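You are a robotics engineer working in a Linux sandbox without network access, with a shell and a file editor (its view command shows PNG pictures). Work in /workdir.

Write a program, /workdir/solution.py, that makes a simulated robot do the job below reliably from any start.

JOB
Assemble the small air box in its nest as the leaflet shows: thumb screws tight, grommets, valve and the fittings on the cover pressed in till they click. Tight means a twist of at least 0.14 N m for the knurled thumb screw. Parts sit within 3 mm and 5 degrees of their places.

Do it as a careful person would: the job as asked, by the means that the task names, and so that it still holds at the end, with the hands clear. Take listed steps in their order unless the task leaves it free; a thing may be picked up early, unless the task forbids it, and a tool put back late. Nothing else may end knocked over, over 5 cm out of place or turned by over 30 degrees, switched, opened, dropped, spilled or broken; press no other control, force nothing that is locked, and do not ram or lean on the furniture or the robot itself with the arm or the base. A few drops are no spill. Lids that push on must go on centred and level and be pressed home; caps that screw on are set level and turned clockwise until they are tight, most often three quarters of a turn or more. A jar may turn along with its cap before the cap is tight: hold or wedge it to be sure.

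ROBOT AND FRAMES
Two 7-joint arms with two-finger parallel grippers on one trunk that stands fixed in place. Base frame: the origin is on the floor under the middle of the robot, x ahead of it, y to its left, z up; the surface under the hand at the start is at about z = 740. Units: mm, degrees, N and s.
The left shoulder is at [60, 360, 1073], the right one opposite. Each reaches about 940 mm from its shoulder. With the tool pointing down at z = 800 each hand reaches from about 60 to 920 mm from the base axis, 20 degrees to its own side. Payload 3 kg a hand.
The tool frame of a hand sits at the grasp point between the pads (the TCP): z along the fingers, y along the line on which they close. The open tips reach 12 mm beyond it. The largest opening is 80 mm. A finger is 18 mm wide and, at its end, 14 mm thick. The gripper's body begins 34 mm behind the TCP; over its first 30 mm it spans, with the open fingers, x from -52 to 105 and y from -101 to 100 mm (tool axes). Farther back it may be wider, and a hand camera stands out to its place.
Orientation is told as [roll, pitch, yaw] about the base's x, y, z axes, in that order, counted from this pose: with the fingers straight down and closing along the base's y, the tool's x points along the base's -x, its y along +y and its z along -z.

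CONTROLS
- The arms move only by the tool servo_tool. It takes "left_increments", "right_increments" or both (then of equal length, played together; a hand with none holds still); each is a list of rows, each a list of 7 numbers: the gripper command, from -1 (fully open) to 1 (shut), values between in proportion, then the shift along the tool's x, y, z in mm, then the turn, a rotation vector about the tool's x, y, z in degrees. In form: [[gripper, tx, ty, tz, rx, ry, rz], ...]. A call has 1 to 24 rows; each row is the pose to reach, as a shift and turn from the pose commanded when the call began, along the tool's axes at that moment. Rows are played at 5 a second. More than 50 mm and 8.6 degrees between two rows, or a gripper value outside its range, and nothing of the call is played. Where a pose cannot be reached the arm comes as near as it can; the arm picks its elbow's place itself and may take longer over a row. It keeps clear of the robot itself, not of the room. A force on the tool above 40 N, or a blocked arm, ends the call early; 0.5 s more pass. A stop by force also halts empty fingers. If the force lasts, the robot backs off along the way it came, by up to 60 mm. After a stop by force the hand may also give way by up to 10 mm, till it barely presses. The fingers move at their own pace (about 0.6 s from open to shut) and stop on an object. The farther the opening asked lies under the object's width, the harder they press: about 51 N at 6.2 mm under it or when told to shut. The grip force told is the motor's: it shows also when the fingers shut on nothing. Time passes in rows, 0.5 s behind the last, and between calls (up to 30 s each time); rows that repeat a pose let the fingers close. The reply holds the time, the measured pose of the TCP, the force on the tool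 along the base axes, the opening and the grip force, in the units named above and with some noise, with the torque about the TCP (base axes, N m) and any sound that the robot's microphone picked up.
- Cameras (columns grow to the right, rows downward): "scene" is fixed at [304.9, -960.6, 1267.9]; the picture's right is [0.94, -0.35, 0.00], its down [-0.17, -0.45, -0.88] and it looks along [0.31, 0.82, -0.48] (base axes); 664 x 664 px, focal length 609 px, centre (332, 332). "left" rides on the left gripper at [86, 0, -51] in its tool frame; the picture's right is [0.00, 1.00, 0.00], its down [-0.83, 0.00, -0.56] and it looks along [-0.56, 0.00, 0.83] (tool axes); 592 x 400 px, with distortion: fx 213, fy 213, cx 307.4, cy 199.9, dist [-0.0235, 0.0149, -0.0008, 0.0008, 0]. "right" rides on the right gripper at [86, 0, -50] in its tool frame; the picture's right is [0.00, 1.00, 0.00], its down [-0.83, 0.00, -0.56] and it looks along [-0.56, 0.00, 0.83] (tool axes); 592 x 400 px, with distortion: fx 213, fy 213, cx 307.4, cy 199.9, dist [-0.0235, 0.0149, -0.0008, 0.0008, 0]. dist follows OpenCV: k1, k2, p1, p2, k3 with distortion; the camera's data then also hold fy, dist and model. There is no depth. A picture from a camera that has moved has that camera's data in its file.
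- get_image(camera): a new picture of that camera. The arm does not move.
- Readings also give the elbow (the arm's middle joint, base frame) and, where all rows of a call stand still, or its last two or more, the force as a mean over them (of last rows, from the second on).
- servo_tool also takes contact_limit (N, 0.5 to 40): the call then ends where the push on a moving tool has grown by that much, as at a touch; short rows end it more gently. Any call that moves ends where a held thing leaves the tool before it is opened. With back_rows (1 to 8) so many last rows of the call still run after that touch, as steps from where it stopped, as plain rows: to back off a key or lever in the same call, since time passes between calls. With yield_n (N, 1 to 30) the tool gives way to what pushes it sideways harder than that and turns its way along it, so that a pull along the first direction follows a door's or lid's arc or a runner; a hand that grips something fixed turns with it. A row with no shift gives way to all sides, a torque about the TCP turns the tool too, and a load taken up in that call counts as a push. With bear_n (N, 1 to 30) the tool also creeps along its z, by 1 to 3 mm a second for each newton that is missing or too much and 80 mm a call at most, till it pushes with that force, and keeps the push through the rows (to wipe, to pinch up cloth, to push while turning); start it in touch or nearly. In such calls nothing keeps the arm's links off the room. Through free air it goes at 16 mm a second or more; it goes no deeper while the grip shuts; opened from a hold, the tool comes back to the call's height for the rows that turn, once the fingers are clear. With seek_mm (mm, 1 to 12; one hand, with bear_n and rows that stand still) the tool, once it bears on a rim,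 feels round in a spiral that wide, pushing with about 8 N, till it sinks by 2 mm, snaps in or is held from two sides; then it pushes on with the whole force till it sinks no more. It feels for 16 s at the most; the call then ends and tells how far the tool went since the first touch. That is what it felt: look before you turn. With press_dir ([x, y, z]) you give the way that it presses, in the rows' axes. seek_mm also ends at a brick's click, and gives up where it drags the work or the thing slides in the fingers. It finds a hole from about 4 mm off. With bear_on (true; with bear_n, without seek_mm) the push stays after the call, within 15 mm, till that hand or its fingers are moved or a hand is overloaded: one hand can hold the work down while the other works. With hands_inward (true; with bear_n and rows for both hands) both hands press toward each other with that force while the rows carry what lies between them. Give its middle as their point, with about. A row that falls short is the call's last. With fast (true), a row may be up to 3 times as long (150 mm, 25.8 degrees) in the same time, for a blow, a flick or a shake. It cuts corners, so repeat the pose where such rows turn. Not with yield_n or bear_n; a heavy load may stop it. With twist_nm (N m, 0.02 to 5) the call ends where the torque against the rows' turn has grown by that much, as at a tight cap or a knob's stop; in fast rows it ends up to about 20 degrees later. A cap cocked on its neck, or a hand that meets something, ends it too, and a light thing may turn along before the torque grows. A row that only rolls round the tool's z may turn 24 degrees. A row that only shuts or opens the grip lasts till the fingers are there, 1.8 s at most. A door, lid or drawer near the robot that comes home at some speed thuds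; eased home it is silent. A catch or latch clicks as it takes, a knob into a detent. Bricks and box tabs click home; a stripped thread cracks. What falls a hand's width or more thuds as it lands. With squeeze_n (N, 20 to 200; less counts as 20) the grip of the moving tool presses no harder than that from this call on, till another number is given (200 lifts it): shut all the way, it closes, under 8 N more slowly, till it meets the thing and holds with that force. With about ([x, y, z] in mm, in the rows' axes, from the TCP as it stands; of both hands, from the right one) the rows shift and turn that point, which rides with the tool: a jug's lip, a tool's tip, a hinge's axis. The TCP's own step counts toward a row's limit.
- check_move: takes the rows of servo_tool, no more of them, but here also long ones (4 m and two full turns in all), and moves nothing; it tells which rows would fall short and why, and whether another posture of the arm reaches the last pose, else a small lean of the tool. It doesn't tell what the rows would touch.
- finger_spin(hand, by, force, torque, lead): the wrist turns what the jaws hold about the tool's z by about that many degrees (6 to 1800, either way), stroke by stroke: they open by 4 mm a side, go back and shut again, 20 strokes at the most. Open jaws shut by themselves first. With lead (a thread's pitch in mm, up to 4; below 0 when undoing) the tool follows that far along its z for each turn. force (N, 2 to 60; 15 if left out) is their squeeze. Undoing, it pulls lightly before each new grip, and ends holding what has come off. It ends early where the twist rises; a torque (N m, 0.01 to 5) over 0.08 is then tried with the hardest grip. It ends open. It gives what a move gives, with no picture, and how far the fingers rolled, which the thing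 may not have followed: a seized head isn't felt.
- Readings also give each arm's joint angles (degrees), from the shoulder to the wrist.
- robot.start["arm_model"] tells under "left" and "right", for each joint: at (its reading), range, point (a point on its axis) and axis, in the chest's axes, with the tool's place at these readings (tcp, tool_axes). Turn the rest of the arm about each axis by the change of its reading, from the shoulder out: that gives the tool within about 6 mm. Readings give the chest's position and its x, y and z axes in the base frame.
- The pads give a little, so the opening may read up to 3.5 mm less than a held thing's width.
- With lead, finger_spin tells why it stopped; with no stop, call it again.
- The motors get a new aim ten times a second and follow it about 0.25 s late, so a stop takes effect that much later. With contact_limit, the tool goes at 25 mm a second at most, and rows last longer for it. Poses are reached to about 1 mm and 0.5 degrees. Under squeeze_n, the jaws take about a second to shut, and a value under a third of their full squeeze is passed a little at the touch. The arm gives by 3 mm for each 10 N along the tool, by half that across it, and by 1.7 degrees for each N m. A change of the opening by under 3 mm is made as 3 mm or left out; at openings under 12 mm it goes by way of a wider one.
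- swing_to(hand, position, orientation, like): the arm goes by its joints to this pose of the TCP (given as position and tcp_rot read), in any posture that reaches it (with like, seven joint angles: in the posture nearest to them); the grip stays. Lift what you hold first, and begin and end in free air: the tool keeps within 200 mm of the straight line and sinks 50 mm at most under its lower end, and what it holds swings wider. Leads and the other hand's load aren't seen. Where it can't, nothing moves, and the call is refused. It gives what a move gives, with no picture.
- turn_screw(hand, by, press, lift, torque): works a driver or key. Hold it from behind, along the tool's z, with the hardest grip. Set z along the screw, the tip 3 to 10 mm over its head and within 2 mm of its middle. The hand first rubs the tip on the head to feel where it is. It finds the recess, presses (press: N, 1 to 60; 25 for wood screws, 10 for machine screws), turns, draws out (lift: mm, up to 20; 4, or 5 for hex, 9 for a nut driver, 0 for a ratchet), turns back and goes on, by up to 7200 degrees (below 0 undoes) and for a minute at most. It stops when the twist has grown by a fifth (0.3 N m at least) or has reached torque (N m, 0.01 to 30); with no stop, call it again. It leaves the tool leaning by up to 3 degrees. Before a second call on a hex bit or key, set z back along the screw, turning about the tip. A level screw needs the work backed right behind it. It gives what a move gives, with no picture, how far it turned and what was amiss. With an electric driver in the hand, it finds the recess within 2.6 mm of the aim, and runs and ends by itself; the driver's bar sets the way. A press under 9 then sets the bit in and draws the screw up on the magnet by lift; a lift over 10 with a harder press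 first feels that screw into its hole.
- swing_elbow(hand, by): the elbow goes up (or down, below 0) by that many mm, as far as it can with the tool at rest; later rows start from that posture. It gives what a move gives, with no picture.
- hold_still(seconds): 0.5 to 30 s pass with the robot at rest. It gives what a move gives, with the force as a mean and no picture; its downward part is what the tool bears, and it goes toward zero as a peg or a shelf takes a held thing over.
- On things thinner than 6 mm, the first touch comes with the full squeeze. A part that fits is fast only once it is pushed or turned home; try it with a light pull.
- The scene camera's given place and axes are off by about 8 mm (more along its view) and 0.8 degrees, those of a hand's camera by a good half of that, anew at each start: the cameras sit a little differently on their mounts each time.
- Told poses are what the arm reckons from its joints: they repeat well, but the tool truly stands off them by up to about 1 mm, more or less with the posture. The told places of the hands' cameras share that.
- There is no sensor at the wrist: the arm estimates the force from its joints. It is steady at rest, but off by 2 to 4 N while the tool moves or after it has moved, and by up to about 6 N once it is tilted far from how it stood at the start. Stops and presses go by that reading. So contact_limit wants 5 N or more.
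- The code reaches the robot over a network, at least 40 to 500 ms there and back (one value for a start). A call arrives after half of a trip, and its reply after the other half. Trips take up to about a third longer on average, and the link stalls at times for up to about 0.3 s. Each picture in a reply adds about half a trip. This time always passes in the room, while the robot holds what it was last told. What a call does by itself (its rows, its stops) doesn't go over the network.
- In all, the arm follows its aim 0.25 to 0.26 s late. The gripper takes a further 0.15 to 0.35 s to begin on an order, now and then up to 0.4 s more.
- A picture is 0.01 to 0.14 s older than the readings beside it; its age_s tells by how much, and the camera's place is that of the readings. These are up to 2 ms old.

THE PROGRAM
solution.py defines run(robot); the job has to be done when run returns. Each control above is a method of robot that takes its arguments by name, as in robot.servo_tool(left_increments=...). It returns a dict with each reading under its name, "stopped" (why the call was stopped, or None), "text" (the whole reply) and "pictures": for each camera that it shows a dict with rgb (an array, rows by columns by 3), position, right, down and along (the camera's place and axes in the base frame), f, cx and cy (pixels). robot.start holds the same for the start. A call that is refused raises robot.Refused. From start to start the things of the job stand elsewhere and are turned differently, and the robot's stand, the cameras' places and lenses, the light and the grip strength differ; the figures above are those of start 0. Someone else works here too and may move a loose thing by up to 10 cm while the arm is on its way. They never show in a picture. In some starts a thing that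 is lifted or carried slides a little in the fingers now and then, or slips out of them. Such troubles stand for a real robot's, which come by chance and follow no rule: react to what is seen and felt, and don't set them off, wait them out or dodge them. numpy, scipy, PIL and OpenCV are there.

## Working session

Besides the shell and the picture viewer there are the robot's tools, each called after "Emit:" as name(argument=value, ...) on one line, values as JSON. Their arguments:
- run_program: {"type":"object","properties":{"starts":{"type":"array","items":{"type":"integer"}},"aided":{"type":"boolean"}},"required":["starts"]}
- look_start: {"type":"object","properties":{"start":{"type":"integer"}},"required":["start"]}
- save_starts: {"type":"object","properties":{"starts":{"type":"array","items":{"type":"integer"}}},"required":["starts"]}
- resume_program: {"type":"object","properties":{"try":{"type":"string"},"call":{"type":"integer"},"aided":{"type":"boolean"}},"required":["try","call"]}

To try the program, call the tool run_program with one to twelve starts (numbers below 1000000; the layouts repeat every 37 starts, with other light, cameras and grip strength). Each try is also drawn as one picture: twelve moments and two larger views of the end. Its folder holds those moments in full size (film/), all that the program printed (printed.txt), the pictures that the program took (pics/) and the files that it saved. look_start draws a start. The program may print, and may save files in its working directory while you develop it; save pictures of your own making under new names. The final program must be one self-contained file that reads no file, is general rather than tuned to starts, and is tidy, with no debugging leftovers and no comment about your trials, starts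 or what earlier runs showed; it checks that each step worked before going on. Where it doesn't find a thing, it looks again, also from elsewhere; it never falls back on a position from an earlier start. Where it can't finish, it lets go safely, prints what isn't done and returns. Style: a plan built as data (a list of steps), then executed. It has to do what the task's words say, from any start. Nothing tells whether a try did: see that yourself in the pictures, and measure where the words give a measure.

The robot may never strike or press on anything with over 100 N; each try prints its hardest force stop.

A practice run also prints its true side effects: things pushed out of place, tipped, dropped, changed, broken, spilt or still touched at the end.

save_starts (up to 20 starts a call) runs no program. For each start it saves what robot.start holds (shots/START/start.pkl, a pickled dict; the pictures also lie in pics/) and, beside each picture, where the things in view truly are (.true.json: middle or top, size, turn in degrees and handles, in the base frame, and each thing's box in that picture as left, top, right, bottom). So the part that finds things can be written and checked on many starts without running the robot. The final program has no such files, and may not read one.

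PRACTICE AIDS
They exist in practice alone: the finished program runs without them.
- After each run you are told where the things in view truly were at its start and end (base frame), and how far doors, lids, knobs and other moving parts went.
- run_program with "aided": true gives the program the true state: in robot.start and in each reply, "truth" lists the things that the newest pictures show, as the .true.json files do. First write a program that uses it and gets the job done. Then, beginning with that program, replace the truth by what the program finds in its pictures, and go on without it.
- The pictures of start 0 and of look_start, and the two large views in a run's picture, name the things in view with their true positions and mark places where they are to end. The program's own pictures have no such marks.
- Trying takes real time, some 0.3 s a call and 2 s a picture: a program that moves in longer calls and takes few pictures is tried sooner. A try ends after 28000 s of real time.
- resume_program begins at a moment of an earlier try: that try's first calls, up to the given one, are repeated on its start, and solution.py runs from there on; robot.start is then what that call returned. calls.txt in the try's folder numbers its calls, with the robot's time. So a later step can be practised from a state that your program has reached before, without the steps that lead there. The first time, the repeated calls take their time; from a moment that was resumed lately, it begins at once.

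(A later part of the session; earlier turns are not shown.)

```bash
cd /workdir; cat src/50_find.py
```

```text
# ------------------------------------------------------------- finding things

# A colour: red, green and blue as shares of the largest, their tolerance, and the range of the largest.
COLOURS = {
    "blue": ((0.36, 0.54, 1), 0.27, 0.0, 2.0),
    "black": ((1, 1, 1), 0.3, 0.0, 0.68),
    "orange": ((1, 0.5, 0.3), 0.22, 0.2, 2.0),
    "red": ((1, 0.33, 0.28), 0.24, 0.15, 2.0),
    "yellow": ((1, 0.78, 0.36), 0.27, 0.15, 2.0),
    "green": ((0.35, 1, 0.5), 0.38, 0.1, 2.0),
    "rubber": ((0.95, 0.95, 1), 0.3, 0.0, 0.72),
    "grey": ((0.93, 0.95, 1), 0.36, 0.0, 2.0),
}
BENCH = (260, 1040, -680, 680)      # where things may lie: the least and greatest x and y


def has_colour(colours, name):
    hue, tolerance, darkest, lightest = COLOURS[name]
    r, g, b = np.moveaxis(colours, -1, 0)
    value = np.maximum(np.maximum(r, g), b)
    miss = sum(((channel + 0.05) / (value + 0.05) - share) ** 2 for channel, share in zip((r, g, b), hue))
    return (miss < tolerance ** 2) & (value >= darkest) & (value <= lightest)


def lattice(box, heights, step):
    return np.stack(np.meshgrid(np.arange(box[0], box[1], step), np.arange(box[2], box[3], step), heights,
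                                indexing="ij"), -1).astype("f4")


def vote(views, points, test):
    """For each point, the share of the views near it in which test(view, pixels) gives 1; -1 abstains."""
    shape, points = points.shape[:-1], points.reshape(-1, 3)
    yes, asked = np.zeros(len(points)), np.full(len(points), 0.25)
    for view in views:
        distance = np.linalg.norm(points - view.eye.astype("f4"), axis=1)
        i = np.flatnonzero(distance < 380)
        uv = view.project(points[i])
        shown = sample(view.free, uv, cv2.INTER_NEAREST) > 0
        i, answers = i[shown], test(view, uv[shown])
        yes[i] += (answers > 0) * (200 / distance[i]) ** 2
        asked[i] += (answers >= 0) * (200 / distance[i]) ** 2
    return (yes / asked).reshape(shape)


def peaks(values, size, least):
    """The indices of the local maxima, the highest first."""
    at = np.argwhere((values == ndimage.maximum_filter(values, size)) & (values > least))
    return at[np.argsort(-values[tuple(at.T)])]


def nearest_views(thing, views, count=6, others=()):
    """The views that show a thing best."""
    def worth(view):
        points = skin[view.shows(skin)]
        for other in others:
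            points = points[~other.hides(points, view.eye)]
        return (len(points) / len(skin)) ** 0.5 / np.linalg.norm(view.eye - thing.middle)

    skin = thing.skin[::len(thing.shape.skin) // 40]
    worths = {view: worth(view) for view in views if np.linalg.norm(view.eye - thing.middle) < 420}
    return [v for v in sorted(worths, key=worths.get, reverse=True)[:count] if worths[v] > 0.3 * max(worths.values())]


def views_by(thing, views):
    return [view for view in views if np.linalg.norm(thing.skin[::9] - view.eye, axis=1).min() < 270]


LARGE = {"housing": ("black", 50), "cover": ("black", 10), "grid": ("black", 5), "filter": ("orange", 20)}


def flat_guesses(kind, views, box=BENCH, step=3.5):
    """Poses at which a large thing, flat on the table, would cover a patch of its colour."""
    colour, height = LARGE[kind]
    shape, points = SHAPES[kind], lattice(box, [TABLE + height], step)
    seen = vote(views, points, lambda view, uv: has_colour(view.colours(uv), colour))[..., 0].astype("f4")
    half, yaws, match = int(shape.radius / step) + 5, np.arange(0, 180, 4.0), []
    for yaw in yaws:
        cells = np.round(shape.skin[shape.skin_colours == ""] @ turn(Z, yaw).T / step).astype(int) + half
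        inside = np.zeros((2 * half + 1,) * 2, "u1")
        inside[cells[:, 0], cells[:, 1]] = 1
        around = cv2.dilate(inside, np.ones((7, 7), "u1")) - inside
        match.append(cv2.filter2D(seen, -1, inside / inside.sum() - around / around.sum(), borderType=cv2.BORDER_CONSTANT))
    return [flat(*points[i, j, 0, :2], TABLE, yaws[np.argmax([m[i, j] for m in match])] + flip)
            for i, j in peaks(np.max(match, 0), 21, 0.05)[:4] for flip in (0, 180)]


def find_large(kind, views, others):
    guesses = [Thing(kind, SHAPES[kind], pose) for pose in flat_guesses(kind, views)]
    return max((fit(t, nearest_views(t, views, 4), others, (9, 7, 5, 4, 3, 2), RESTING) for t in guesses),
               key=lambda t: t.score, default=None)


def find_station(views):
    """The housing, and its nest with the trays. The cameras' mounts are corrected on them."""
    def blue_behind(pose):
        return vote(views, place(pose, trays), lambda v, uv: has_colour(v.colours(uv), "blue")).mean()

    trays = SHAPES["nest"].skin[SHAPES["nest"].skin_colours == "blue"][::9]
    pose = max(flat_guesses("housing", views), key=blue_behind, default=np.eye(4))
    station = [Thing(kind, SHAPES[kind], pose) for kind in ("housing", "nest")]
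    if blue_behind(pose) < 0.2:
        return station
    calibrate(station, views_by(station[1], views))
    return [Thing(t.kind, t.shape, t.pose, fit(t, nearest_views(t, views, 8), station, (2, 1.5), RESTING).score) for t in station]


def find_leaflet(views, station):
    """The leaflet, which stands behind the trays."""
    guess = Thing("leaflet", SHAPES["leaflet"], station @ flat(0, 240, 0))
    near = [v for v in views if np.linalg.norm(v.eye - place(guess.pose, 40 * Z)) < 330]
    near = sorted(near, key=lambda v: -len(seen_edges(guess, v)[0]))[:6]
    return max((fit(guess.at(guess.pose @ flat(x, y, 0)), near, (), (8, 6, 4, 3, 2, 1.5), RESTING)
                for x in range(-28, 29, 7) for y in range(-12, 13, 6)), key=lambda t: t.score)


SCENERY = ("leaflet", "room")
SMALL = {"cap": "red", "valve": "red", "bung": "yellow", "bush": "yellow", "elbow": "green", "straightener": "grey",
         "grommet": "rubber", "screw": "grey", "baffle": "grey", "sensor": "grey"}
LIKELY, CLEAR = 0.3, 0.37       # the scores at which a part is worth a close look, and at which that look bears it out
SURE = {"grommet": 0.58, "screw": 0.42, "sensor": 0.4}      # those at which no better one is sought, if not 0.5
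NOT_ROUND = ("baffle", "elbow", "sensor")
LYING = {"screw": (75, 90), "bush": (80, 90), "grommet": (67, 90), "bung": (62, 98)}       # the tilts at which a part rests on its side, if not only at 90


def covered(view, things, colour=None):
    """Where the things' pieces (those of one colour, if given) lie in the picture."""
    mask = np.zeros(view.rgb.shape[:2], "u1")
    for thing in things:
        for piece in (p for p in thing.shape.solids if colour is None or (p.colour or "") == colour):
            points = place(thing.pose, piece.wire)
            ahead = (points - view.eye) @ view.pose[:3, 2] > 5
            if ahead.any():
                cv2.fillConvexPoly(mask, cv2.convexHull(np.round(view.project(points[ahead])).astype("i4")), 1)
    return mask


def strange(view, known):
    """1 where the picture shows neither the bare table nor a known thing, 0 where it does, -1 where it can't tell."""
    def morph(mask, how, size):
        return cv2.morphologyEx(mask.astype("u1"), how, cv2.getStructuringElement(cv2.MORPH_ELLIPSE, (size, size))) > 0

    colours, edges = view.colours(), view.edges()
    blue, bright = has_colour(colours, "blue"), ~has_colour(colours, "grey")
    trays = covered(view, [t for t in known if t.kind == "nest"], "blue")
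    plain = covered(view, [t for t in known if t.kind not in (*SMALL, "filter")], "")
    rest = covered(view, [t for t in known if t.kind in (*SMALL, "filter")]) | covered(view, known, "card")
    sharp = (np.hypot(edges[..., 0], edges[..., 1]) > 0.035) & ~morph(trays | plain | rest, cv2.MORPH_DILATE, 9)
    dark = has_colour(colours, "rubber") & morph(sharp, cv2.MORPH_DILATE, 11)
    odd = np.where(trays, ~blue, bright | dark | morph(sharp, cv2.MORPH_CLOSE, 11))
    odd = morph(odd & ~(blue & morph(trays, cv2.MORPH_DILATE, 7)), cv2.MORPH_OPEN, 5)
    hidden = morph(plain, cv2.MORPH_DILATE, 3) & ~(bright & odd) | morph(rest, cv2.MORPH_DILATE, 5)
    return np.where(hidden, -1, odd).astype("i2")


def spots(kind, points, weights):
    """The middles of the places where the weights gather, the fullest first."""
    reach, weights = min(SHAPES[kind].radius, 40), weights.copy()
    cells = ((points[:, :2] - points[:, :2].min(0, initial=1e9)) / 3 + 0.5).astype(int)
    while weights.sum() > 1:
        mass = np.zeros(cells.max(0) + 1, "f4")
        np.maximum.at(mass, tuple(cells.T), weights)
        mass = cv2.GaussianBlur(mass, (0, 0), reach / 9, borderType=cv2.BORDER_CONSTANT)[tuple(cells.T)]
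        if mass.max() < 0.04:
            return
        middle = points[np.argmax(mass)]
        share = weights * (1 - np.sum((points - middle)[:, :2] ** 2, 1) / reach ** 2).clip(1e-9)
        yield share @ points / share.sum()
        weights[np.linalg.norm((points - middle)[:, :2], axis=1) < 0.7 * reach] = 0


def sphere(count):
    k = np.arange(count) + 0.5
    return turn(Z, 137.508 * k) @ turn(Y, np.degrees(np.arccos(1 - 2 * k / count)))


@functools.cache
def turns_of(kind):
    """Ways in which a part may lie, the upright one first, and the weights of its edges as seen from all round."""
    shape, yaws = SHAPES[kind], turn(Z, np.arange(0, 360, 6 if kind == "baffle" else 22.5))
    if kind == "baffle":
        turns = yaws[:30]
    elif kind in NOT_ROUND:
        turns = np.concatenate([yaws, (sphere(44)[:, None] @ yaws).reshape(-1, 3, 3)])
    else:
        tilts = (10, 20) if kind in ("cap", "straightener") else LYING.get(kind, [90])
        turns = np.concatenate([[np.eye(3), turn(Y, 180)], sphere(70), *(turn(Z, np.arange(0, 360, 12)) @ turn(Y, a) for a in tilts)])
    eyes = sphere(200)[:, :, 2]
    weights = np.zeros((len(eyes), len(shape.points)), "f4")
    for row, eye in zip(weights, eyes):
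        i, silhouette = shape.outline(shape.middle + 200 * eye)
        row[i] = shape.lengths[i] * np.where(silhouette, 1.0, 0.6)
    return turns, eyes, weights


def guesses_near(kind, centre, floor, views):
    """Poses near a point, between the table and a floor, that put a part's edges on the views' edges; the best first."""
    shape, (turns, eyes, table) = SHAPES[kind], turns_of(kind)
    wide, middle = 3 * round(min(0.45 * shape.radius, 18) / 3), shape.skin.mean(0)
    offsets = (shape.points - middle) @ np.swapaxes(turns, 1, 2)
    tangents = shape.tangents @ np.swapaxes(turns, 1, 2)
    bottom = floor - 21 if floor > TABLE + 21 else TABLE - 2
    shifts = lattice((-wide, wide + 1) * 2, np.arange(bottom + 5, floor + 30, 3) - centre[2], 3).reshape(-1, 3)
    lowest = centre[2] + shifts[:, 2] + offsets[..., 2].min(1)[:, None]
    possible = (lowest > bottom) & (lowest < floor + 3)
    shifts, possible = shifts[possible.any(0)], possible[:, possible.any(0)]
    hits, total = np.zeros(possible.shape, "f4"), np.full((len(turns), 1), 15.0)
    for view in views:
        weights = table[np.argmax((view.eye - centre) @ turns @ eyes.T, axis=1)]
        h, i = np.nonzero(weights)
        uv = view.project(centre + offsets[h, i])
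        along = view.project(centre + offsets[h, i] + 0.1 * tangents[h, i]) - uv
        slant = np.round(np.arctan2(along[:, 0], -along[:, 1]) * 8 / np.pi).astype(int) % 8
        moves = np.round(view.project(centre + shifts) - view.project(centre)).astype(int)
        low, high = np.floor(uv.min(0)) + moves.min(0), np.ceil(uv.max(0)) + moves.max(0) + 1
        if (high - low).max() > 500:
            continue
        contrast = view.edges(np.dstack(np.meshgrid(*map(np.arange, low, high))))
        size = np.hypot(contrast[..., :1], contrast[..., 1:])
        contrast = cv2.GaussianBlur(contrast * size / (size ** 2 + FAINT ** 2), (0, 0), 0.9)
        strength = contrast @ np.array([(np.cos(a), np.sin(a)) for a in np.arange(8) * np.pi / 4], "f4").T
        strides = 8 * np.array([1, strength.shape[1]])
        cells, cell = np.unique(np.round(uv - low).astype(int) @ strides + slant, return_inverse=True)
        moves, move = np.unique(moves @ strides, return_inverse=True)
        template = sparse.csr_matrix((weights[h, i], (h, cell)), (len(turns), len(cells)))
        strength = np.maximum(strength, 0.5 * strength)
        hits += np.hstack([template @ strength.take(cells[:, None] + moves[k:k + 32]) for k in range(0, len(moves), 32)])[:, move]
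        total += weights.sum(1, keepdims=True)
    merits, guesses = possible * hits / total, []
    worth = merits.max(1) * total[:, 0] ** 0.2
    while len(guesses) < 5 and worth.max() > 0:
        h = np.argmax(worth * (turns[:, 2, 2] > 0.999) if not guesses else worth)
        guesses.append(Thing(kind, shape, frame(centre + shifts[np.argmax(merits[h])] - turns[h] @ middle, turns[h]), merits[h].max()))
        worth[(angle(turns[:, :, 2], turns[h, :, 2]) < 25) & ((kind not in NOT_ROUND) | (angle(turns[:, :, 0], turns[h, :, 0]) < 25))] = 0
    return [t for t in guesses if t.score > max(0.7 * merits.max(), 0.1)]


def guesses_in_holes(kind, centre, others):
    """The part standing in a hole near a point, as deep as it goes."""
    shape = SHAPES[kind]
    for other, hole in ((t, h) for t in others if t.kind == "nest" for h in t.shape.holes):
        at = hole.high.mean(0)
        if np.linalg.norm((place(other.pose, at) - centre)[:2]) < 0.5 * shape.radius + 5:
            for yaw in (0, 90, 180, 270) if kind in NOT_ROUND else (0,):
                poses = (flat(*at[:2], z, yaw) for z in np.arange(2, at[2] - 4))
                for pose in itertools.islice((T for T in poses if not other.shape.blocks(place(T, shape.skin), 0.5).any()), 1):
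                    yield Thing(kind, shape, other.pose @ pose)


def judged(thing, views, others, relief):
    """The thing, its score lowered if little of it shows, if its colour is wrong, or if it couldn't lie so."""
    right = seen = 0
    for view in views:
        points, normals = thing.skin[::3], thing.shape.skin_normals[::3] @ thing.pose[:3, :3].T
        keep = (np.sum(normals * unit(view.eye - points), 1) > 0.3) & view.shows(points)
        for other in others:
            keep[keep] = ~other.hides(points[keep], view.eye)
        colours, own = view.colours(view.project(points[keep])), thing.shape.skin_colours[::3][keep]
        right += np.where(own == "blue", has_colour(colours, "blue"), has_colour(colours, SMALL[thing.kind])).sum()
        seen += keep.sum()
    core = place(thing.pose, thing.shape.skin - 1.7 * thing.shape.skin_normals)
    sunk = np.any([thing.skin[:, 2] < TABLE - 2.5] + [o.shape.blocks(place(inverse(o.pose), core), 0.3) for o in others], 0)
    afloat = np.min(thing.skin[:, 2] - relief.at(thing.skin, 2))
    colour, shown = right / (seen + 1), seen / max(len(views), 1) / len(thing.shape.skin[::3])
    thing.score *= min(1, colour / 0.65) * min(1, shown / 0.16) ** 0.5 * np.exp(-10 * max(sunk.mean() - 0.02, 0) - max(afloat - 3, 0) / 15)
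    return thing


def at_rest(thing, views, others, relief):
    """The thing in a nearby pose in which it could rest on a level floor, if the views bear that out."""
    axis, found = thing.pose[:3, 2], [thing]
    for lean in (a for a in (0, 180, *LYING.get(thing.kind, [90])) if abs(a - tilt(thing.pose)) < 18):
        across = unit(np.cross(Z, axis + 1e-6 * X))
        rest = thing.at(twisted(thing.pose, turn(across, lean - tilt(thing.pose)), thing.middle))
        drop = np.min(rest.skin[:, 2] - relief.at(rest.skin))
        for aside in (0, -3, 3) if thing.kind in ("screw", "bush") and 0 < lean < 180 else (0,):
            guess = rest.at(shifted(rest.pose, aside * across - drop * Z * (abs(drop) < 4)))
            found.append(judged(fit(guess, views, others, (3, 2, 2, 1.5), RESTING if abs(drop) < 4 else LEVEL),
                                views, others, relief))
    return max(found, key=lambda t: t.score * (0.83 if t is thing else 1))


def best_near(kind, centre, views, known, relief):
    """A part's best pose near a point."""
    probe = Thing(kind, SHAPES[kind], frame(centre - SHAPES[kind].middle + 6 * Z))
    others = [t for t in known if np.linalg.norm(t.middle - centre) < t.shape.radius + 50]
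    views = nearest_views(probe, views, 6, others)
    guesses = guesses_near(kind, centre, min(relief.at(centre, 12), centre[2] + 8), views[:4])
    found = [fit(t, views, others, (4, 3, 2, 1.5)) for t in guesses] \
        + [fit(t, views, others, (2, 1.5), LEVEL) for t in guesses_in_holes(kind, centre, others)]
    best = max((judged(t, views, others, relief) for t in found), key=lambda t: t.score, default=probe)
    return at_rest(best, views, others, relief) if best.score > 0.2 else best


def find_small(wanted, views, known, box, refuted=()):
    """The small parts in a region, but for the refuted ones; wanted tells how many of each kind there are at most."""
    def mark(view, uv):
        return sample(marks[view], uv, cv2.INTER_NEAREST)

    def coloured(view, uv):
        return np.where(mark(view, uv) > 0, has_colour(view.colours(uv), SMALL[kind]), mark(view, uv))

    relief, points = Relief(known), lattice(box, [7, 13, 20, 45], 3.0)
    points[..., 2] += relief.at(points) * (1, 1, 1, 0) + (0, 0, 0, TABLE)      # the last is for a screw on its tip
    points = points[(points[..., 2] > relief.at(points)) & (Relief(t for t in known if t.kind in SCENERY).at(points) == TABLE)]
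    marks, found = {view: strange(view, known) for view in views}, []
    points = points[vote(views, points, mark) > 0.3]
    for kind in (k for k in wanted if wanted[k]):
        tries = wanted[kind] + (8 if kind in ("sensor", "baffle", "elbow") else 20)
        guesses, best = [], []
        for centre in itertools.islice(spots(kind, points, vote(views, points, coloured) ** 3 * np.where(points[:, 2] == TABLE + 45, 3 * (kind == "screw"), 1)), tries):
            guesses.append(best_near(kind, centre, views, known + found, relief))
            best = []
            for thing in sorted(guesses, key=lambda t: -t.score):
                if thing.score > LIKELY and all(np.linalg.norm(t.middle - thing.middle) > 11 for t in found + best + [t for t in refuted if t.kind == kind]):
                    best.append(thing)
            if sum(t.score > SURE.get(kind, 0.5) for t in best) >= wanted[kind]:
                break
        for thing in best[:wanted[kind]]:
            found.append(thing)
            points = points[thing.shape.depth(place(inverse(thing.pose), points)) < -7]
    return found
```

```bash
cd /workdir; cat src/60_plan.py src/65_bench.py
```

```text
# ------------------------------------------------------------ planning grasps

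@dataclass(frozen=True)
class Grip:
    """Two faces of a part: their middle, the part's axis that joins them, their distance and half their length."""
    middle: tuple
    axis: str
    width: float
    half: float
    price: float = 0.0


@dataclass(frozen=True)
class Handling:
    """How a kind of part is gripped and set down."""
    grips: tuple
    symmetry: int = 24      # how many turns about its axis look alike
    rests: tuple = (0, 90)  # the tilts at which it may be set down on the table
    rights: float = 8       # how far off such a tilt it may be let go
    squeeze: float = 30
    squash: float = 0       # for soft parts: the share of their width to which the jaws close
    large: bool = False
    holes: tuple = ()       # where its underside comes to lie when it is stood in a hole of the trays


def waist(z0, z1, width, price=0.0):
    return Grip((0, 0, (z0 + z1) / 2), "y", width, (z1 - z0) / 2, price)


def ends(height, half):
    return Grip((0, 0, height / 2), "z", height, half, 0.8)


HANDLING = {
    "grommet": Handling((waist(10.1, 18, 21.6), waist(0, 10, 13, 0.8), ends(18, 6)), rests=(0, 90, 180), rights=16, squash=0.7),
    "bush": Handling((waist(17.1, 25, 13.4), waist(2, 14, 7.2, 0.8), ends(25, 3.5)), rests=(80,), rights=16),
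    "valve": Handling((waist(8, 18, 15.5), waist(0, 8, 9.2, 0.8), ends(18, 4.5)), rests=(0, 90, 180), squash=0.76),
    "baffle": Handling((Grip((0, 0, 17.8), "x", 11.5, 4.2), *(Grip((0, s * 32, 16), "x", 2.5, 5, 1.5) for s in SIGNS)), 2, (0,), 0),
    "grid": Handling((waist(1, 9, 10.7), *(Grip((s * 42, 0, 5), "y", 10.7, 4, 1.5) for s in SIGNS),
                      *(Grip((0, s * 53.8, 4.6), "y", 3.5, 4, 4) for s in SIGNS),
                      *(Grip((s * 27.9, t * 18, 4.5), "x", 2.5, 3.5, 4) for s in SIGNS for t in SIGNS)),
                     2, (0,), 0, 40, large=True),
    "filter": Handling((waist(23.5, 36, 10.5),), 2, (0,), 0, 40, large=True),
    "cover": Handling((Grip((*TUBE, 48), "x", 44, 9),), 1, (0,), 0, 50, large=True),
    "screw": Handling((waist(32.6, 43, 21.3), waist(16.5, 27, 11, 0.8), ends(43, 2.4)), rests=(75,), rights=16, squeeze=40),
    "bung": Handling((waist(11, 21, 15.7), waist(0, 7, 10.5, 0.8), ends(21, 5)), rests=(0, 98, 180)),
    "elbow": Handling((waist(13, 27, 15.7), Grip((9, 0, 21.9), "x", 33.7, 5), ends(30.5, 5)), 1, (90,), squeeze=40,
                      holes=((254, 185, 4.3), (-24, 142.3, 11.3), (-120, 142.3, 11.3))),
    "sensor": Handling((waist(11.1, 24.1, 18.1), Grip((7, 0, 18.8), "x", 40, 4.3), ends(24.1, 4.3)), 1, (0, 90), squeeze=40),
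    "straightener": Handling((waist(14, 26, 11.9), waist(0, 13.5, 39.2, 0.8)), rests=(0,)),
    "cap": Handling((waist(12.8, 26.2, 41.3), waist(2, 12, 55.1, 1.5)), rests=(0,)),
}
OPENINGS = ((14, 0), (8, 0.4), (4.5, 1.5))      # how much wider than the part the jaws may open, and at what price

@functools.cache
def grasps_of(kind):
    """The ways to grip a part: tool poses in its frame, widths, and prices for how poorly the pads lie on it."""
    handling, found = HANDLING[kind], []
    for grip in handling.grips:
        closing, boxes = {"x": turn(Z, 90), "y": np.eye(3), "z": turn(X, 90)}[grip.axis], finger_boxes(grip.width + 1)
        skin = SHAPES[kind].skin - grip.middle
        skin = skin[(abs(skin @ closing[:, 1]) > grip.width / 2) & (np.linalg.norm(skin, axis=1) < 65)]
        leans = np.arange(-180, 180, 15 if grip.price else 7.5)
        leans = leans[abs(leans) < (5 if grip.axis == "z" and handling.symmetry > 2 else 50 if handling.large else 181)]
        flips = (0, 180) if handling.symmetry == 1 or grip.axis == "z" else (0,)
        for flip, lean, x, z in itertools.product(flips, leans, (0, -2.5, 2.5, -5, 5), (5.5, 7.5, 9.5, 11.5)):
            R = closing @ turn(Z, flip) @ turn(Y, lean) @ DOWN
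            line = np.linspace(-grip.half, grip.half, 21)[:, None] * (closing[:, 2] @ R) + (x, 0, z)
            on_pad = np.mean((abs(line[:, 0]) < 9) & (line[:, 2] < TIP))
            points = (skin @ R + (x, 0, z))[:, None]
            if on_pad * grip.half > 1.6 and not np.all((points > boxes[:, 0] - 0.3) & (points < boxes[:, 1] + 0.3), -1).any():
                found.append((frame(grip.middle - R @ (x, 0, z), R), grip.width,
                              grip.price + 3 * (1 - on_pad) ** 2 + 0.2 * (x / 5) ** 2 + 0.02 * z))
    return tuple(map(np.array, zip(*found)))


@dataclass(eq=False)
class Site:
    """Where a part is, or is to go, and for each arm and grasp the price, pose and opening with which it is held there."""
    thing: Thing
    grasps: tuple
    prices: np.ndarray
    tools: np.ndarray
    openings: np.ndarray
    pinched: bool = False   # the hold is not on two faces, so the part may turn in it
    seat: object = None     # the seat that it is in, if it is in one


def stance_prices(tools, room, sore):
    """For each arm, the price of tool poses: for leaning, for being near its limits, and for having failed before."""
    lean, roll = angle(tools[:, :3, 2], -Z), angle(tools[:, :3, 1], Z) - 90
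    failed = sum(np.all(abs(tools - tool)[:, :3] < (0.3, 0.3, 0.3, 20), (1, 2)) for tool in sore)
    return np.where(room > 0, 0.6 * (lean / 45) ** 2 + (roll / 22) ** 2 + 3 * failed + 1.5 * (1 - room / 15).clip(0) ** 2, np.inf)


def site(thing, arms, relief, sore=(), choice=None, slack=0, price=0.0):
    """Works out a site for a choice of grasps, or for all. The hand may lean off a grasp by up to the slack."""
    choice = choice or grasps_of(thing.kind)
    (grasps, widths, _), symmetry, pose = choice, HANDLING[thing.kind].symmetry, thing.pose
    if symmetry > 2:
        level = (Y if abs(tilt(pose) - 90) > 82 else np.cross(Z, pose[:3, 2])) @ pose[:3, :3]
        pose = pose @ flat(0, 0, 0, np.degrees(np.arctan2(-level[0], level[1])))
    held = (pose @ frame(R=turn(Z, np.arange(symmetry) * 360 / symmetry)))[:, None] @ grasps
    k, held, relief = np.nonzero(held[..., 2, 2] < 0)[1], held[held[..., 2, 2] < 0], relief.near(thing.middle, [thing])
    found = Site(thing, choice, np.full((len(arms), len(grasps)), np.inf), np.zeros((len(arms), len(grasps), 4, 4)),
                 np.zeros((len(arms), len(grasps))))
    for off in range(-slack, slack + 1, 8):
        tools = held @ twisted(np.eye(4), turn(Y, off), 8 * Z)
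        i = np.flatnonzero((angle(tools[:, :3, 2], -Z) < 84) & (abs(angle(tools[:, :3, 1], Z) - 90) < 40))
        i = i[relief.spare(tools[i], BODY[::11], 0) > 0]
        room = np.array([arm.chain.solve(tools[i])[1] for arm in arms])
        i, room = i[room.max(0) > 0], room[:, room.max(0) > 0]
        tools, fingers, openings = tools[i], np.full(len(i), np.inf), np.zeros(len(i))
        body = price + abs(off) / 11 + relief.crowding(tools, BODY, BODY_GRADES)
        for width, (wider, extra) in itertools.product(set(widths), OPENINGS):
            j, opening = np.flatnonzero((widths[k[i]] == width) & (body < np.inf) & (fingers > extra)), max(width + wider, 12)
            tried = extra + relief.crowding(tools[j], finger_points(opening), FINGER_GRADES)
            j, tried = j[tried < fingers[j]], tried[tried < fingers[j]]
            fingers[j], openings[j] = tried, opening
        for a, prices in enumerate(body + fingers + stance_prices(tools, room, sore)):
            j = np.argsort(prices)
            j = j[np.unique(k[i][j], return_index=True)[1]]
            j = j[prices[j] < found.prices[a, k[i][j]]]
            found.prices[a, k[i][j]], found.tools[a, k[i][j]], found.openings[a, k[i][j]] = prices[j], tools[j], openings[j]
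    return found


def pad_contacts(points):
    """For sets of points in the tool frame: their least and greatest y between the pads, and a price for a poor hold."""
    x, y, z = np.moveaxis(points, -1, 0)
    inside, ends, centres, price = np.minimum(9 - abs(x), np.minimum(TIP - z, z + 6)), [], [], 0
    for sign in (-1, 1):
        outer, pad, core = (np.where(inside > margin, sign * y, -99) for margin in (-1.2, 0, 1.8))
        weights = np.exp((pad - pad.max(1, keepdims=True)) / 0.6)
        ends.append(sign * pad.max(1))
        centres.append(np.c_[np.sum(weights * x, 1), np.sum(weights * z, 1)] / weights.sum(1, keepdims=True))
        slope, depth = (outer.max(1) - core.max(1)) / 3, np.max(inside * (weights > 0.25), 1)
        price += 4 * slope ** 2 + 0.1 * (6.5 - depth).clip(0) ** 2
    width = ends[1] - ends[0]
    askew = np.linalg.norm(centres[1] - centres[0], axis=1) / np.maximum(width, 1)
    return *ends, np.minimum(price + 5 * askew ** 2, 60) + 3 * (6.5 - width).clip(0, 9)


def pinch(thing, arms, bare, sore, random):
    """A site for a part in a tight spot, with one hold: the best that a random search over the hand's poses finds."""
    def crowding(relief, poses, points, grades):
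        prices = relief.crowding(poses, points, grades)
        prices[prices == np.inf] = 14 - relief.spare(poses[prices == np.inf], points[::3], grades[-1][0]).clip(-30, 0) / 2
        return prices

    def jaws(relief, tools, openings, grades):
        return np.max([crowding(relief, shifted(T, openings[:, None] / 2 * T[:, :3, 1]), finger, grades)
                       for T in (tools, tools @ flat(0, 0, 0, 180))], 0)

    def rate(genes):
        """A gene: yaw, lean and roll, a point near the fingertips, how far off centre the part is, and the play."""
        R = turn(Z, genes[:, 0]) @ turn(Y, genes[:, 1]) @ turn(X, genes[:, 2]) @ DOWN
        tcp = genes[:, 3:6] - 8 * R[:, :, 2]
        low, high, hold = pad_contacts((skin - tcp[:, None].astype("f4")) @ R.astype("f4"))
        tools = frame(tcp + ((low + high) / 2 + genes[:, 6])[:, None] * R[:, :, 1], R)
        widths, play = (high - low).clip(0), genes[:, 7].clip(3, 14)
        openings = (widths + play + 2 * abs(genes[:, 6])).clip(12, 80)
        prices = hold + 0.3 * abs(genes[:, 6]) + 1.5 * ((14 - play) / 9.5) ** 3 + crowding(relief, tools, BODY, BODY_GRADES) \
            + jaws(relief, tools, openings, FINGER_GRADES) + 0.5 * jaws(bare, tools, widths, FINGER_GRADES[2:])
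        room = np.array([arm.chain.solve(tools)[1] for arm in arms])
        return prices + stance_prices(tools, room.clip(0.01), sore) + (room <= 0) * (14 - room / 5), tools, widths, openings

    skin, finger = thing.skin.astype("f4"), finger_points(0)[finger_points(0)[:, 1] >= 0]
    bare, relief = bare.near(thing.middle), bare.near(thing.middle, [thing])
    genes = np.c_[random.uniform((0, -45, -35), (360, 70, 35), (3000, 3)), random.choice(skin, 3000), np.tile((0, 6), (3000, 1))]
    prices = np.concatenate([rate(batch)[0].min(0) for batch in np.split(genes, 6)])
    for count in np.geomspace(250, 8, 24).astype(int):      # each of the best goes on to the best of its offspring
        genes, prices = genes[np.argsort(prices)[:count]], np.sort(prices)[:count]
        scales = random.choice((0.25, 0.6, 1.5), (500 // count, count, 1)) * (8, 6, 5, 1.8, 1.8, 1.8, 0.5, 2)
        brood = genes + scales * random.normal(size=scales.shape)
        tried = np.vstack([prices, rate(brood.reshape(-1, 8))[0].min(0).reshape(-1, count)])
        genes, prices = np.vstack([genes[None], brood])[tried.argmin(0), np.arange(count)], tried.min(0)
    best = genes[[np.argmin(prices)]]
    prices, tools, widths, openings = rate(best)
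    grasps = inverse(thing.pose) @ tools @ frame(-best[0, 6] * Y)
    return Site(thing, (grasps, widths, np.zeros(1)), np.where(prices < 14, prices, np.inf),
                np.array([tools] * len(arms)), np.array([openings] * len(arms)), True)


@dataclass(eq=False)
class Move:
    """A part carried from one site to another with one grasp."""
    start: Site
    end: Site

    def __post_init__(self):
        prices = self.start.prices + self.end.prices + self.start.grasps[2]
        self.arm, k = np.unravel_index(np.argmin(prices), prices.shape)
        self.price, self.grasp, self.width = prices[self.arm, k], self.start.grasps[0][k], self.start.grasps[1][k]
        self.effort = self.start.prices[self.arm, k] + self.start.grasps[2][k]
        self.take, self.opening, self.give = self.start.tools[self.arm, k], self.start.openings[self.arm, k], self.end.tools[self.arm, k]


def free_spots(kind, arms, relief, box, count=3):
    """Places on the table with much room around them, in easy reach of both arms if there are such."""
    points = lattice(box, [TABLE], 20).reshape(-1, 3).astype(float)
    room = np.sum([relief.at(points, within) == TABLE for within in range(20, 141, 20)], 0) * 20.0
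    reach = np.array([arm.chain.solve(frame(points + 20 * Z, DOWN))[1] for arm in arms]).clip(-20, 20)
    worth = np.where(room > SHAPES[kind].radius + 10, room + 2 * reach.sum(0), -np.inf)
    for _ in range(count):
        if worth.max() > -np.inf:
            yield points[np.argmax(worth)]
            worth[np.linalg.norm(points - points[np.argmax(worth)], axis=1) < 110] = -np.inf


def resting(kind, spot, as_it_is=None):
    """The poses in which a part may be set down on a spot, with prices. It may also be let go as it is turned, a little above."""
    shape, handling = SHAPES[kind], HANDLING[kind]
    ways = [(turn(X, side * lean), 0) for lean in handling.rests for side in SIGNS[:1 + (handling.symmetry == 1 and lean > 0)]]
    for lying, drop in ways + [(as_it_is, drop) for drop in (1, 6, 12) if as_it_is is not None]:
        for yaw in [0] if handling.symmetry > 2 and abs(lying[2, 2]) > 0.9999 else range(0, 360, 30):
            R = turn(Z, yaw) @ lying
            pose = frame(spot - R @ shape.middle * (1, 1, 0) + Z * (drop - np.min(shape.skin @ R[2])), R)
            yield Thing(kind, shape, pose), 2 * bool(drop) + drop / 3


def cheapest_way(starts, ends, stops=(), toll=2.0):
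    """The cheapest chain of moves from one of the starts to one of the ends, by way of stops at a toll each.
    A stop is a pair of sites: for setting the part down, and for taking it up again."""
    def price(way):
        return sum(move.price + toll for move in way)

    ways, found = {start: [] for start in starts}, []
    for _ in range(3):
        found += [way + [Move(here, end)] for here, way in ways.items() for end in ends]
        ways = {up: min((way + [Move(here, down)] for here, way in ways.items()), key=price) for down, up in stops}
    return min((way for way in found if price(way) < np.inf), key=price, default=None)

# ------------------------------------------------------------------ the bench

OPTICS = np.array([(0, 1, 0), (-0.83, 0, -0.56), (-0.56, 0, 0.83)])     # a hand camera's right, down and along
SIGHT = turn(Y, -20) @ Z        # the middle of what it sees beyond the fingers
HAND = np.vstack([BODY[::3], finger_points(80)[::9], finger_points(12)[::9]])
HEADROOM = 66                   # hands and loads travel this far over the table at least, clear of anything not yet seen
FIXED = ("housing", "nest", *SCENERY)


def viewpoint(eye, yaw, lean):
    R = turn(Z, yaw) @ turn(Y, lean) @ DOWN
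    return frame(eye - R @ CAMERA, R)


def around(point, reach):
    """The part of the bench within reach of a point."""
    return (max(point[0] - reach, BENCH[0]), min(point[0] + reach, BENCH[1]),
            max(point[1] - reach, BENCH[2]), min(point[1] + reach, BENCH[3]))


class Bench:
    """What is known of the things on the bench, and the means to get about among them and to look at them."""

    def __init__(self, robot, wanted):
        self.wanted, self.heard = wanted, set()
        self.arms = [Arm(robot, side, self.heard) for side in ("left", "right")]
        self.things, self.fitted, self.refuted, self.last_seen = [], {}, [], {}
        self.obscure = set()        # kinds of which the whole bench has shown no clear one

    @property
    def whole(self):
        x, y = self.the("housing").pose[:2, 3]
        return x - 290, x + 380, y - 590, y + 500

    def the(self, kind):
        return next(t for t in self.things if t.kind == kind)

    def loose(self, kind=None):
        return [t for t in self.things if t.kind not in FIXED and t not in self.fitted.values() and kind in (None, t.kind)]

    def missing(self, kind):
        return self.wanted[kind] - sum(t.kind == kind for t in self.things)

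    def beside(self, thing):
        return [t for t in self.things if t is not thing and np.linalg.norm(t.middle - thing.middle) < t.shape.radius + thing.shape.radius + 50]

    def relief(self, *without):
        return Relief(t for t in self.things if t not in without)

    def nearer_arm(self, point):
        return self.arms[int(point[1] < self.the("housing").pose[1, 3])]

    def other(self, arm):
        return self.arms[arm is self.arms[0]]

    @staticmethod
    def clear(poses, points, relief):
        lowest = np.min(poses[:, 2, :3] @ points.T, 1) + poses[:, 2, 3]
        return (relief.spare(poses, points, 24) > 12) & (lowest > TABLE + HEADROOM)

    def go(self, arm, goal, opening=None):
        """Up, across at the lowest safe height, and down."""
        least = min(arm.chain.solve(arm.pose[None])[1][0], 0) - 2
        points, relief = np.vstack([HAND, arm.held.skin[::5]]) if arm.held else HAND, self.relief()
        detour = frame((450, (arm.pose[1, 3] + goal[1, 3]) / 2, 0), DOWN)
        for via, height in itertools.product(([], [detour]), np.arange(TABLE + HEADROOM, 1100, 15)):
            corners = [raised(T, max(height - T[2, 3], 0)) for T in (arm.pose, *via, goal)]
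            across = corners[:1] + [T for pair in itertools.pairwise(corners) for T in arm.chain.sweep(*pair)]
            if self.clear(np.array(across), points, relief).all() and arm.chain.solve(np.array(across))[1][1:].min() > least:
                if corners[0][2, 3] > arm.pose[2, 3]:
                    arm.move(corners[0])
                arm.raise_elbow()
                arm.follow(across[1:] + (corners[-1:] + between(corners[-1], goal, 30) if height > goal[2, 3] else []), opening)
                return
        raise Setback(f"no way for the {arm.side} hand")

    def park(self, arm):
        if not arm.parked:
            self.go(arm, arm.home, 80)
            if abs(arm.joints[2]) > 45:
                arm.unwind()

    def travel(self, arm, goal, opening=None):
        """One arm works at a time: the other makes way first. An arm whose shoulder has wound up goes by way of home."""
        self.park(self.other(arm))
        if abs(arm.joints[2]) > 110 and not arm.held:
            self.park(arm)
        self.go(arm, goal, opening)

    def look_round(self, arm, points, distances, count, relief):
        """So many pictures that show the points well and from different sides."""
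        cells = np.unique(np.round((points - points.mean(0))[:, :2] / (0.45 * distances[0])), axis=0, return_inverse=True)[1].ravel()
        aims = np.array([points[cells == k].mean(0) for k in range(cells.max() + 1)])
        R = (turn(Z, np.arange(0, 360, 30))[:, None] @ turn(Y, np.array([-25, -8, 10])) @ DOWN).reshape(-1, 3, 3)
        tools = np.concatenate([frame(aims[:, None] - R @ (CAMERA + d * SIGHT), R).reshape(-1, 4, 4) for d in distances])
        tools = tools[(arm.chain.solve(tools)[1] > 8) & self.clear(tools, HAND, self.relief())]
        postures, points = arm.chain.solve(np.concatenate([tools, [arm.pose]]))[0], points.astype("f4")
        rays = points - (tools[:, None, :3, :3] @ CAMERA + tools[:, None, :3, 3]).astype("f4")
        right, down, along = np.moveaxis(rays @ (tools[:, :3, :3] @ OPTICS.T).astype("f4"), -1, 0)
        shown = (abs(right) < 1.05 * along) & (down > -0.8 * along) & (down < 0.22 * along)
        for share in (0.03, 0.06, 0.1, 0.15, 0.21, 0.28, 0.4):
            shown &= relief.at(points - share * rays) < points[:, 2] - share * rays[..., 2]
        worth, rays = shown * np.minimum(distances[0] / np.linalg.norm(rays, axis=-1), 1) ** 2, unit(rays)
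        gains, chosen = worth / (1 + abs(postures[:-1] - postures[-1]).max(1, keepdims=True) / 500).astype("f4"), []
        while len(chosen) < count and gains.any():
            chosen.append(np.argmax(gains.sum(1)))
            gains *= 1 - worth[chosen[-1]] * (0.3 + 0.7 * np.sum(rays * rays[chosen[-1]], -1).clip(0) ** 6)
            gains[chosen[-1]] = 0
        views, here = [], -1
        while chosen:
            here = min(chosen, key=lambda c: max(gap(arm.pose, tools[c])[0] / 5, *abs(postures[c] - postures[here])))
            chosen.remove(here)
            with contextlib.suppress(Setback):
                self.travel(arm, tools[here], 80)
                views.append(arm.look())
        return views

    def look_over(self, box, distance, count, arms):
        """Pictures of a region, each arm taking the part on its side."""
        relief, points = self.relief(), lattice(box, [8], distance / 6).reshape(-1, 3).astype(float)
        points = points[Relief(t for t in self.things if t.kind in SCENERY).at(points, 10) == TABLE]
        points[:, 2] += relief.at(points)
        shares = [points[[len(arms) == 1 or self.nearer_arm(p) is arm for p in points]] for arm in arms]
        return [view for arm, share in zip(arms, shares) if len(share)
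                for view in self.look_round(arm, share, (distance, 1.3 * distance), round(count * len(share) / len(points)), relief)]

    def survey(self):
        """Finds the nest, corrects the cameras on it, and finds the parts."""
        views = []
        for arm, ys in ((self.arms[1], (-140, 30)), (self.arms[0], (300, 120)), (self.arms[1], (-330, -60))):
            for x, y in ((470, ys[0]), (600, ys[0]), (600, ys[1]), (470, ys[1])):
                self.travel(arm, viewpoint((x, y, TABLE + 220), 0, 15), 80)
                views.append(arm.look())
            station = find_station(views)
            if station[1].score > LIKELY:
                break
        else:
            raise Setback("the housing is not to be seen")
        self.things = station + [Thing("room", SHAPES["room"], station[0].pose)] \
            + [Thing("leaflet", SHAPES["leaflet"], station[0].pose @ flat(x, 230, 0)) for x in (-28, 28)]
        views += self.look_over(self.whole, 225, 40, self.arms[::-1])
        calibrate(station, views_by(station[1], views))
        self.the("room").pose, leaflet = station[0].pose, find_leaflet(views, station[0].pose)
        if leaflet.score > LIKELY:      # or else all the space in which it may stand is kept clear of
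            self.things[3:] = [leaflet]
        self.take_stock(views, self.whole)

    def take_stock(self, views, box, first=None):
        """Forgets the loose things that pictures of a region don't bear out, and looks in them for those that are missing."""
        for thing in self.loose():
            inside = np.all((box[::2] < thing.middle[:2] - 10) & (thing.middle[:2] + 10 < box[1::2]))
            if inside and self.measured(thing, views).score < (LIKELY if thing.kind in LARGE else CLEAR):
                self.forget(thing)
        for kind in (k for k in LARGE if k in self.wanted and self.missing(k)):
            thing = find_large(kind, views, self.things)
            if thing and thing.score > LIKELY:
                self.things.append(thing)
        wanted = {k: self.missing(k) for k in sorted(SMALL, key=lambda k: k != first)}
        self.things += find_small(wanted, views, self.things, box, self.refuted)

    def measured(self, thing, views):
        """A loose thing as new pictures show it."""
        others = self.beside(thing)
        views = nearest_views(thing, views, 5, others)
        if thing.kind in LARGE:
            return fit(thing, views, others, (9, 6, 4, 3, 2, 1.5))
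        relief = self.relief(thing)
        again = judged(fit(thing, views, others), views, others, relief)
        return max(at_rest(again, views, others, relief), best_near(thing.kind, thing.skin.mean(0), views, others, relief),
                   key=lambda t: t.score)

    def forget(self, thing):
        self.things.remove(thing)
        self.last_seen[thing.kind] = thing.middle

    def refute(self, thing):
        self.forget(thing)
        self.refuted.append(thing)

    def examine(self, arm, thing):
        """Has a close look at a loose thing, and at what stands beside it. False if that doesn't bear it out."""
        distances = np.array((150, 190, 240) if thing.shape.radius > 50 else (125, 155, 195, 250))
        seen, views, least = thing, [], LIKELY if thing.kind in self.obscure or thing.kind in LARGE else CLEAR
        for count, farther in ((3, 0), (4, 12)):
            views += self.look_round(arm, seen.skin[::len(seen.skin) // 30], distances + farther, count, self.relief(thing))
            seen = self.measured(thing, views)
            if not 0.27 < seen.score < 0.46:
                break
        for other in set(self.beside(thing)) & set(self.loose()):
            other.pose = self.sighted(other, views).pose
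        if seen.score < least:
            self.refute(thing)
            return False
        thing.pose, thing.score = seen.pose, seen.score
        return True

    def sighted(self, thing, views):
        """A thing whose pose is known well, as the hand sees it from where it is now."""
        seen = fit(thing, views, self.beside(thing), (4, 3, 2, 1.5), NEARLY, thing)
        return seen if seen.score > LIKELY and gap(seen.pose, thing.pose)[0] < 4 else thing

    def search(self, kind):
        """Looks for a part, first where one was last seen and then all over the bench. Pauses after each patch."""
        origin = self.the("housing").middle
        last = self.last_seen.get(kind, origin)
        patches = [origin + (x, y, 0) for x in (-180, 40, 260) for y in range(-520, 521, 260)]
        for middle in [last] * (kind in self.last_seen) + sorted(patches, key=lambda p: np.linalg.norm(p - last)):
            box = around(middle, 150)
            self.take_stock(self.look_over(box, 175, 8, [self.nearer_arm(middle)]), box, kind)
            yield
```

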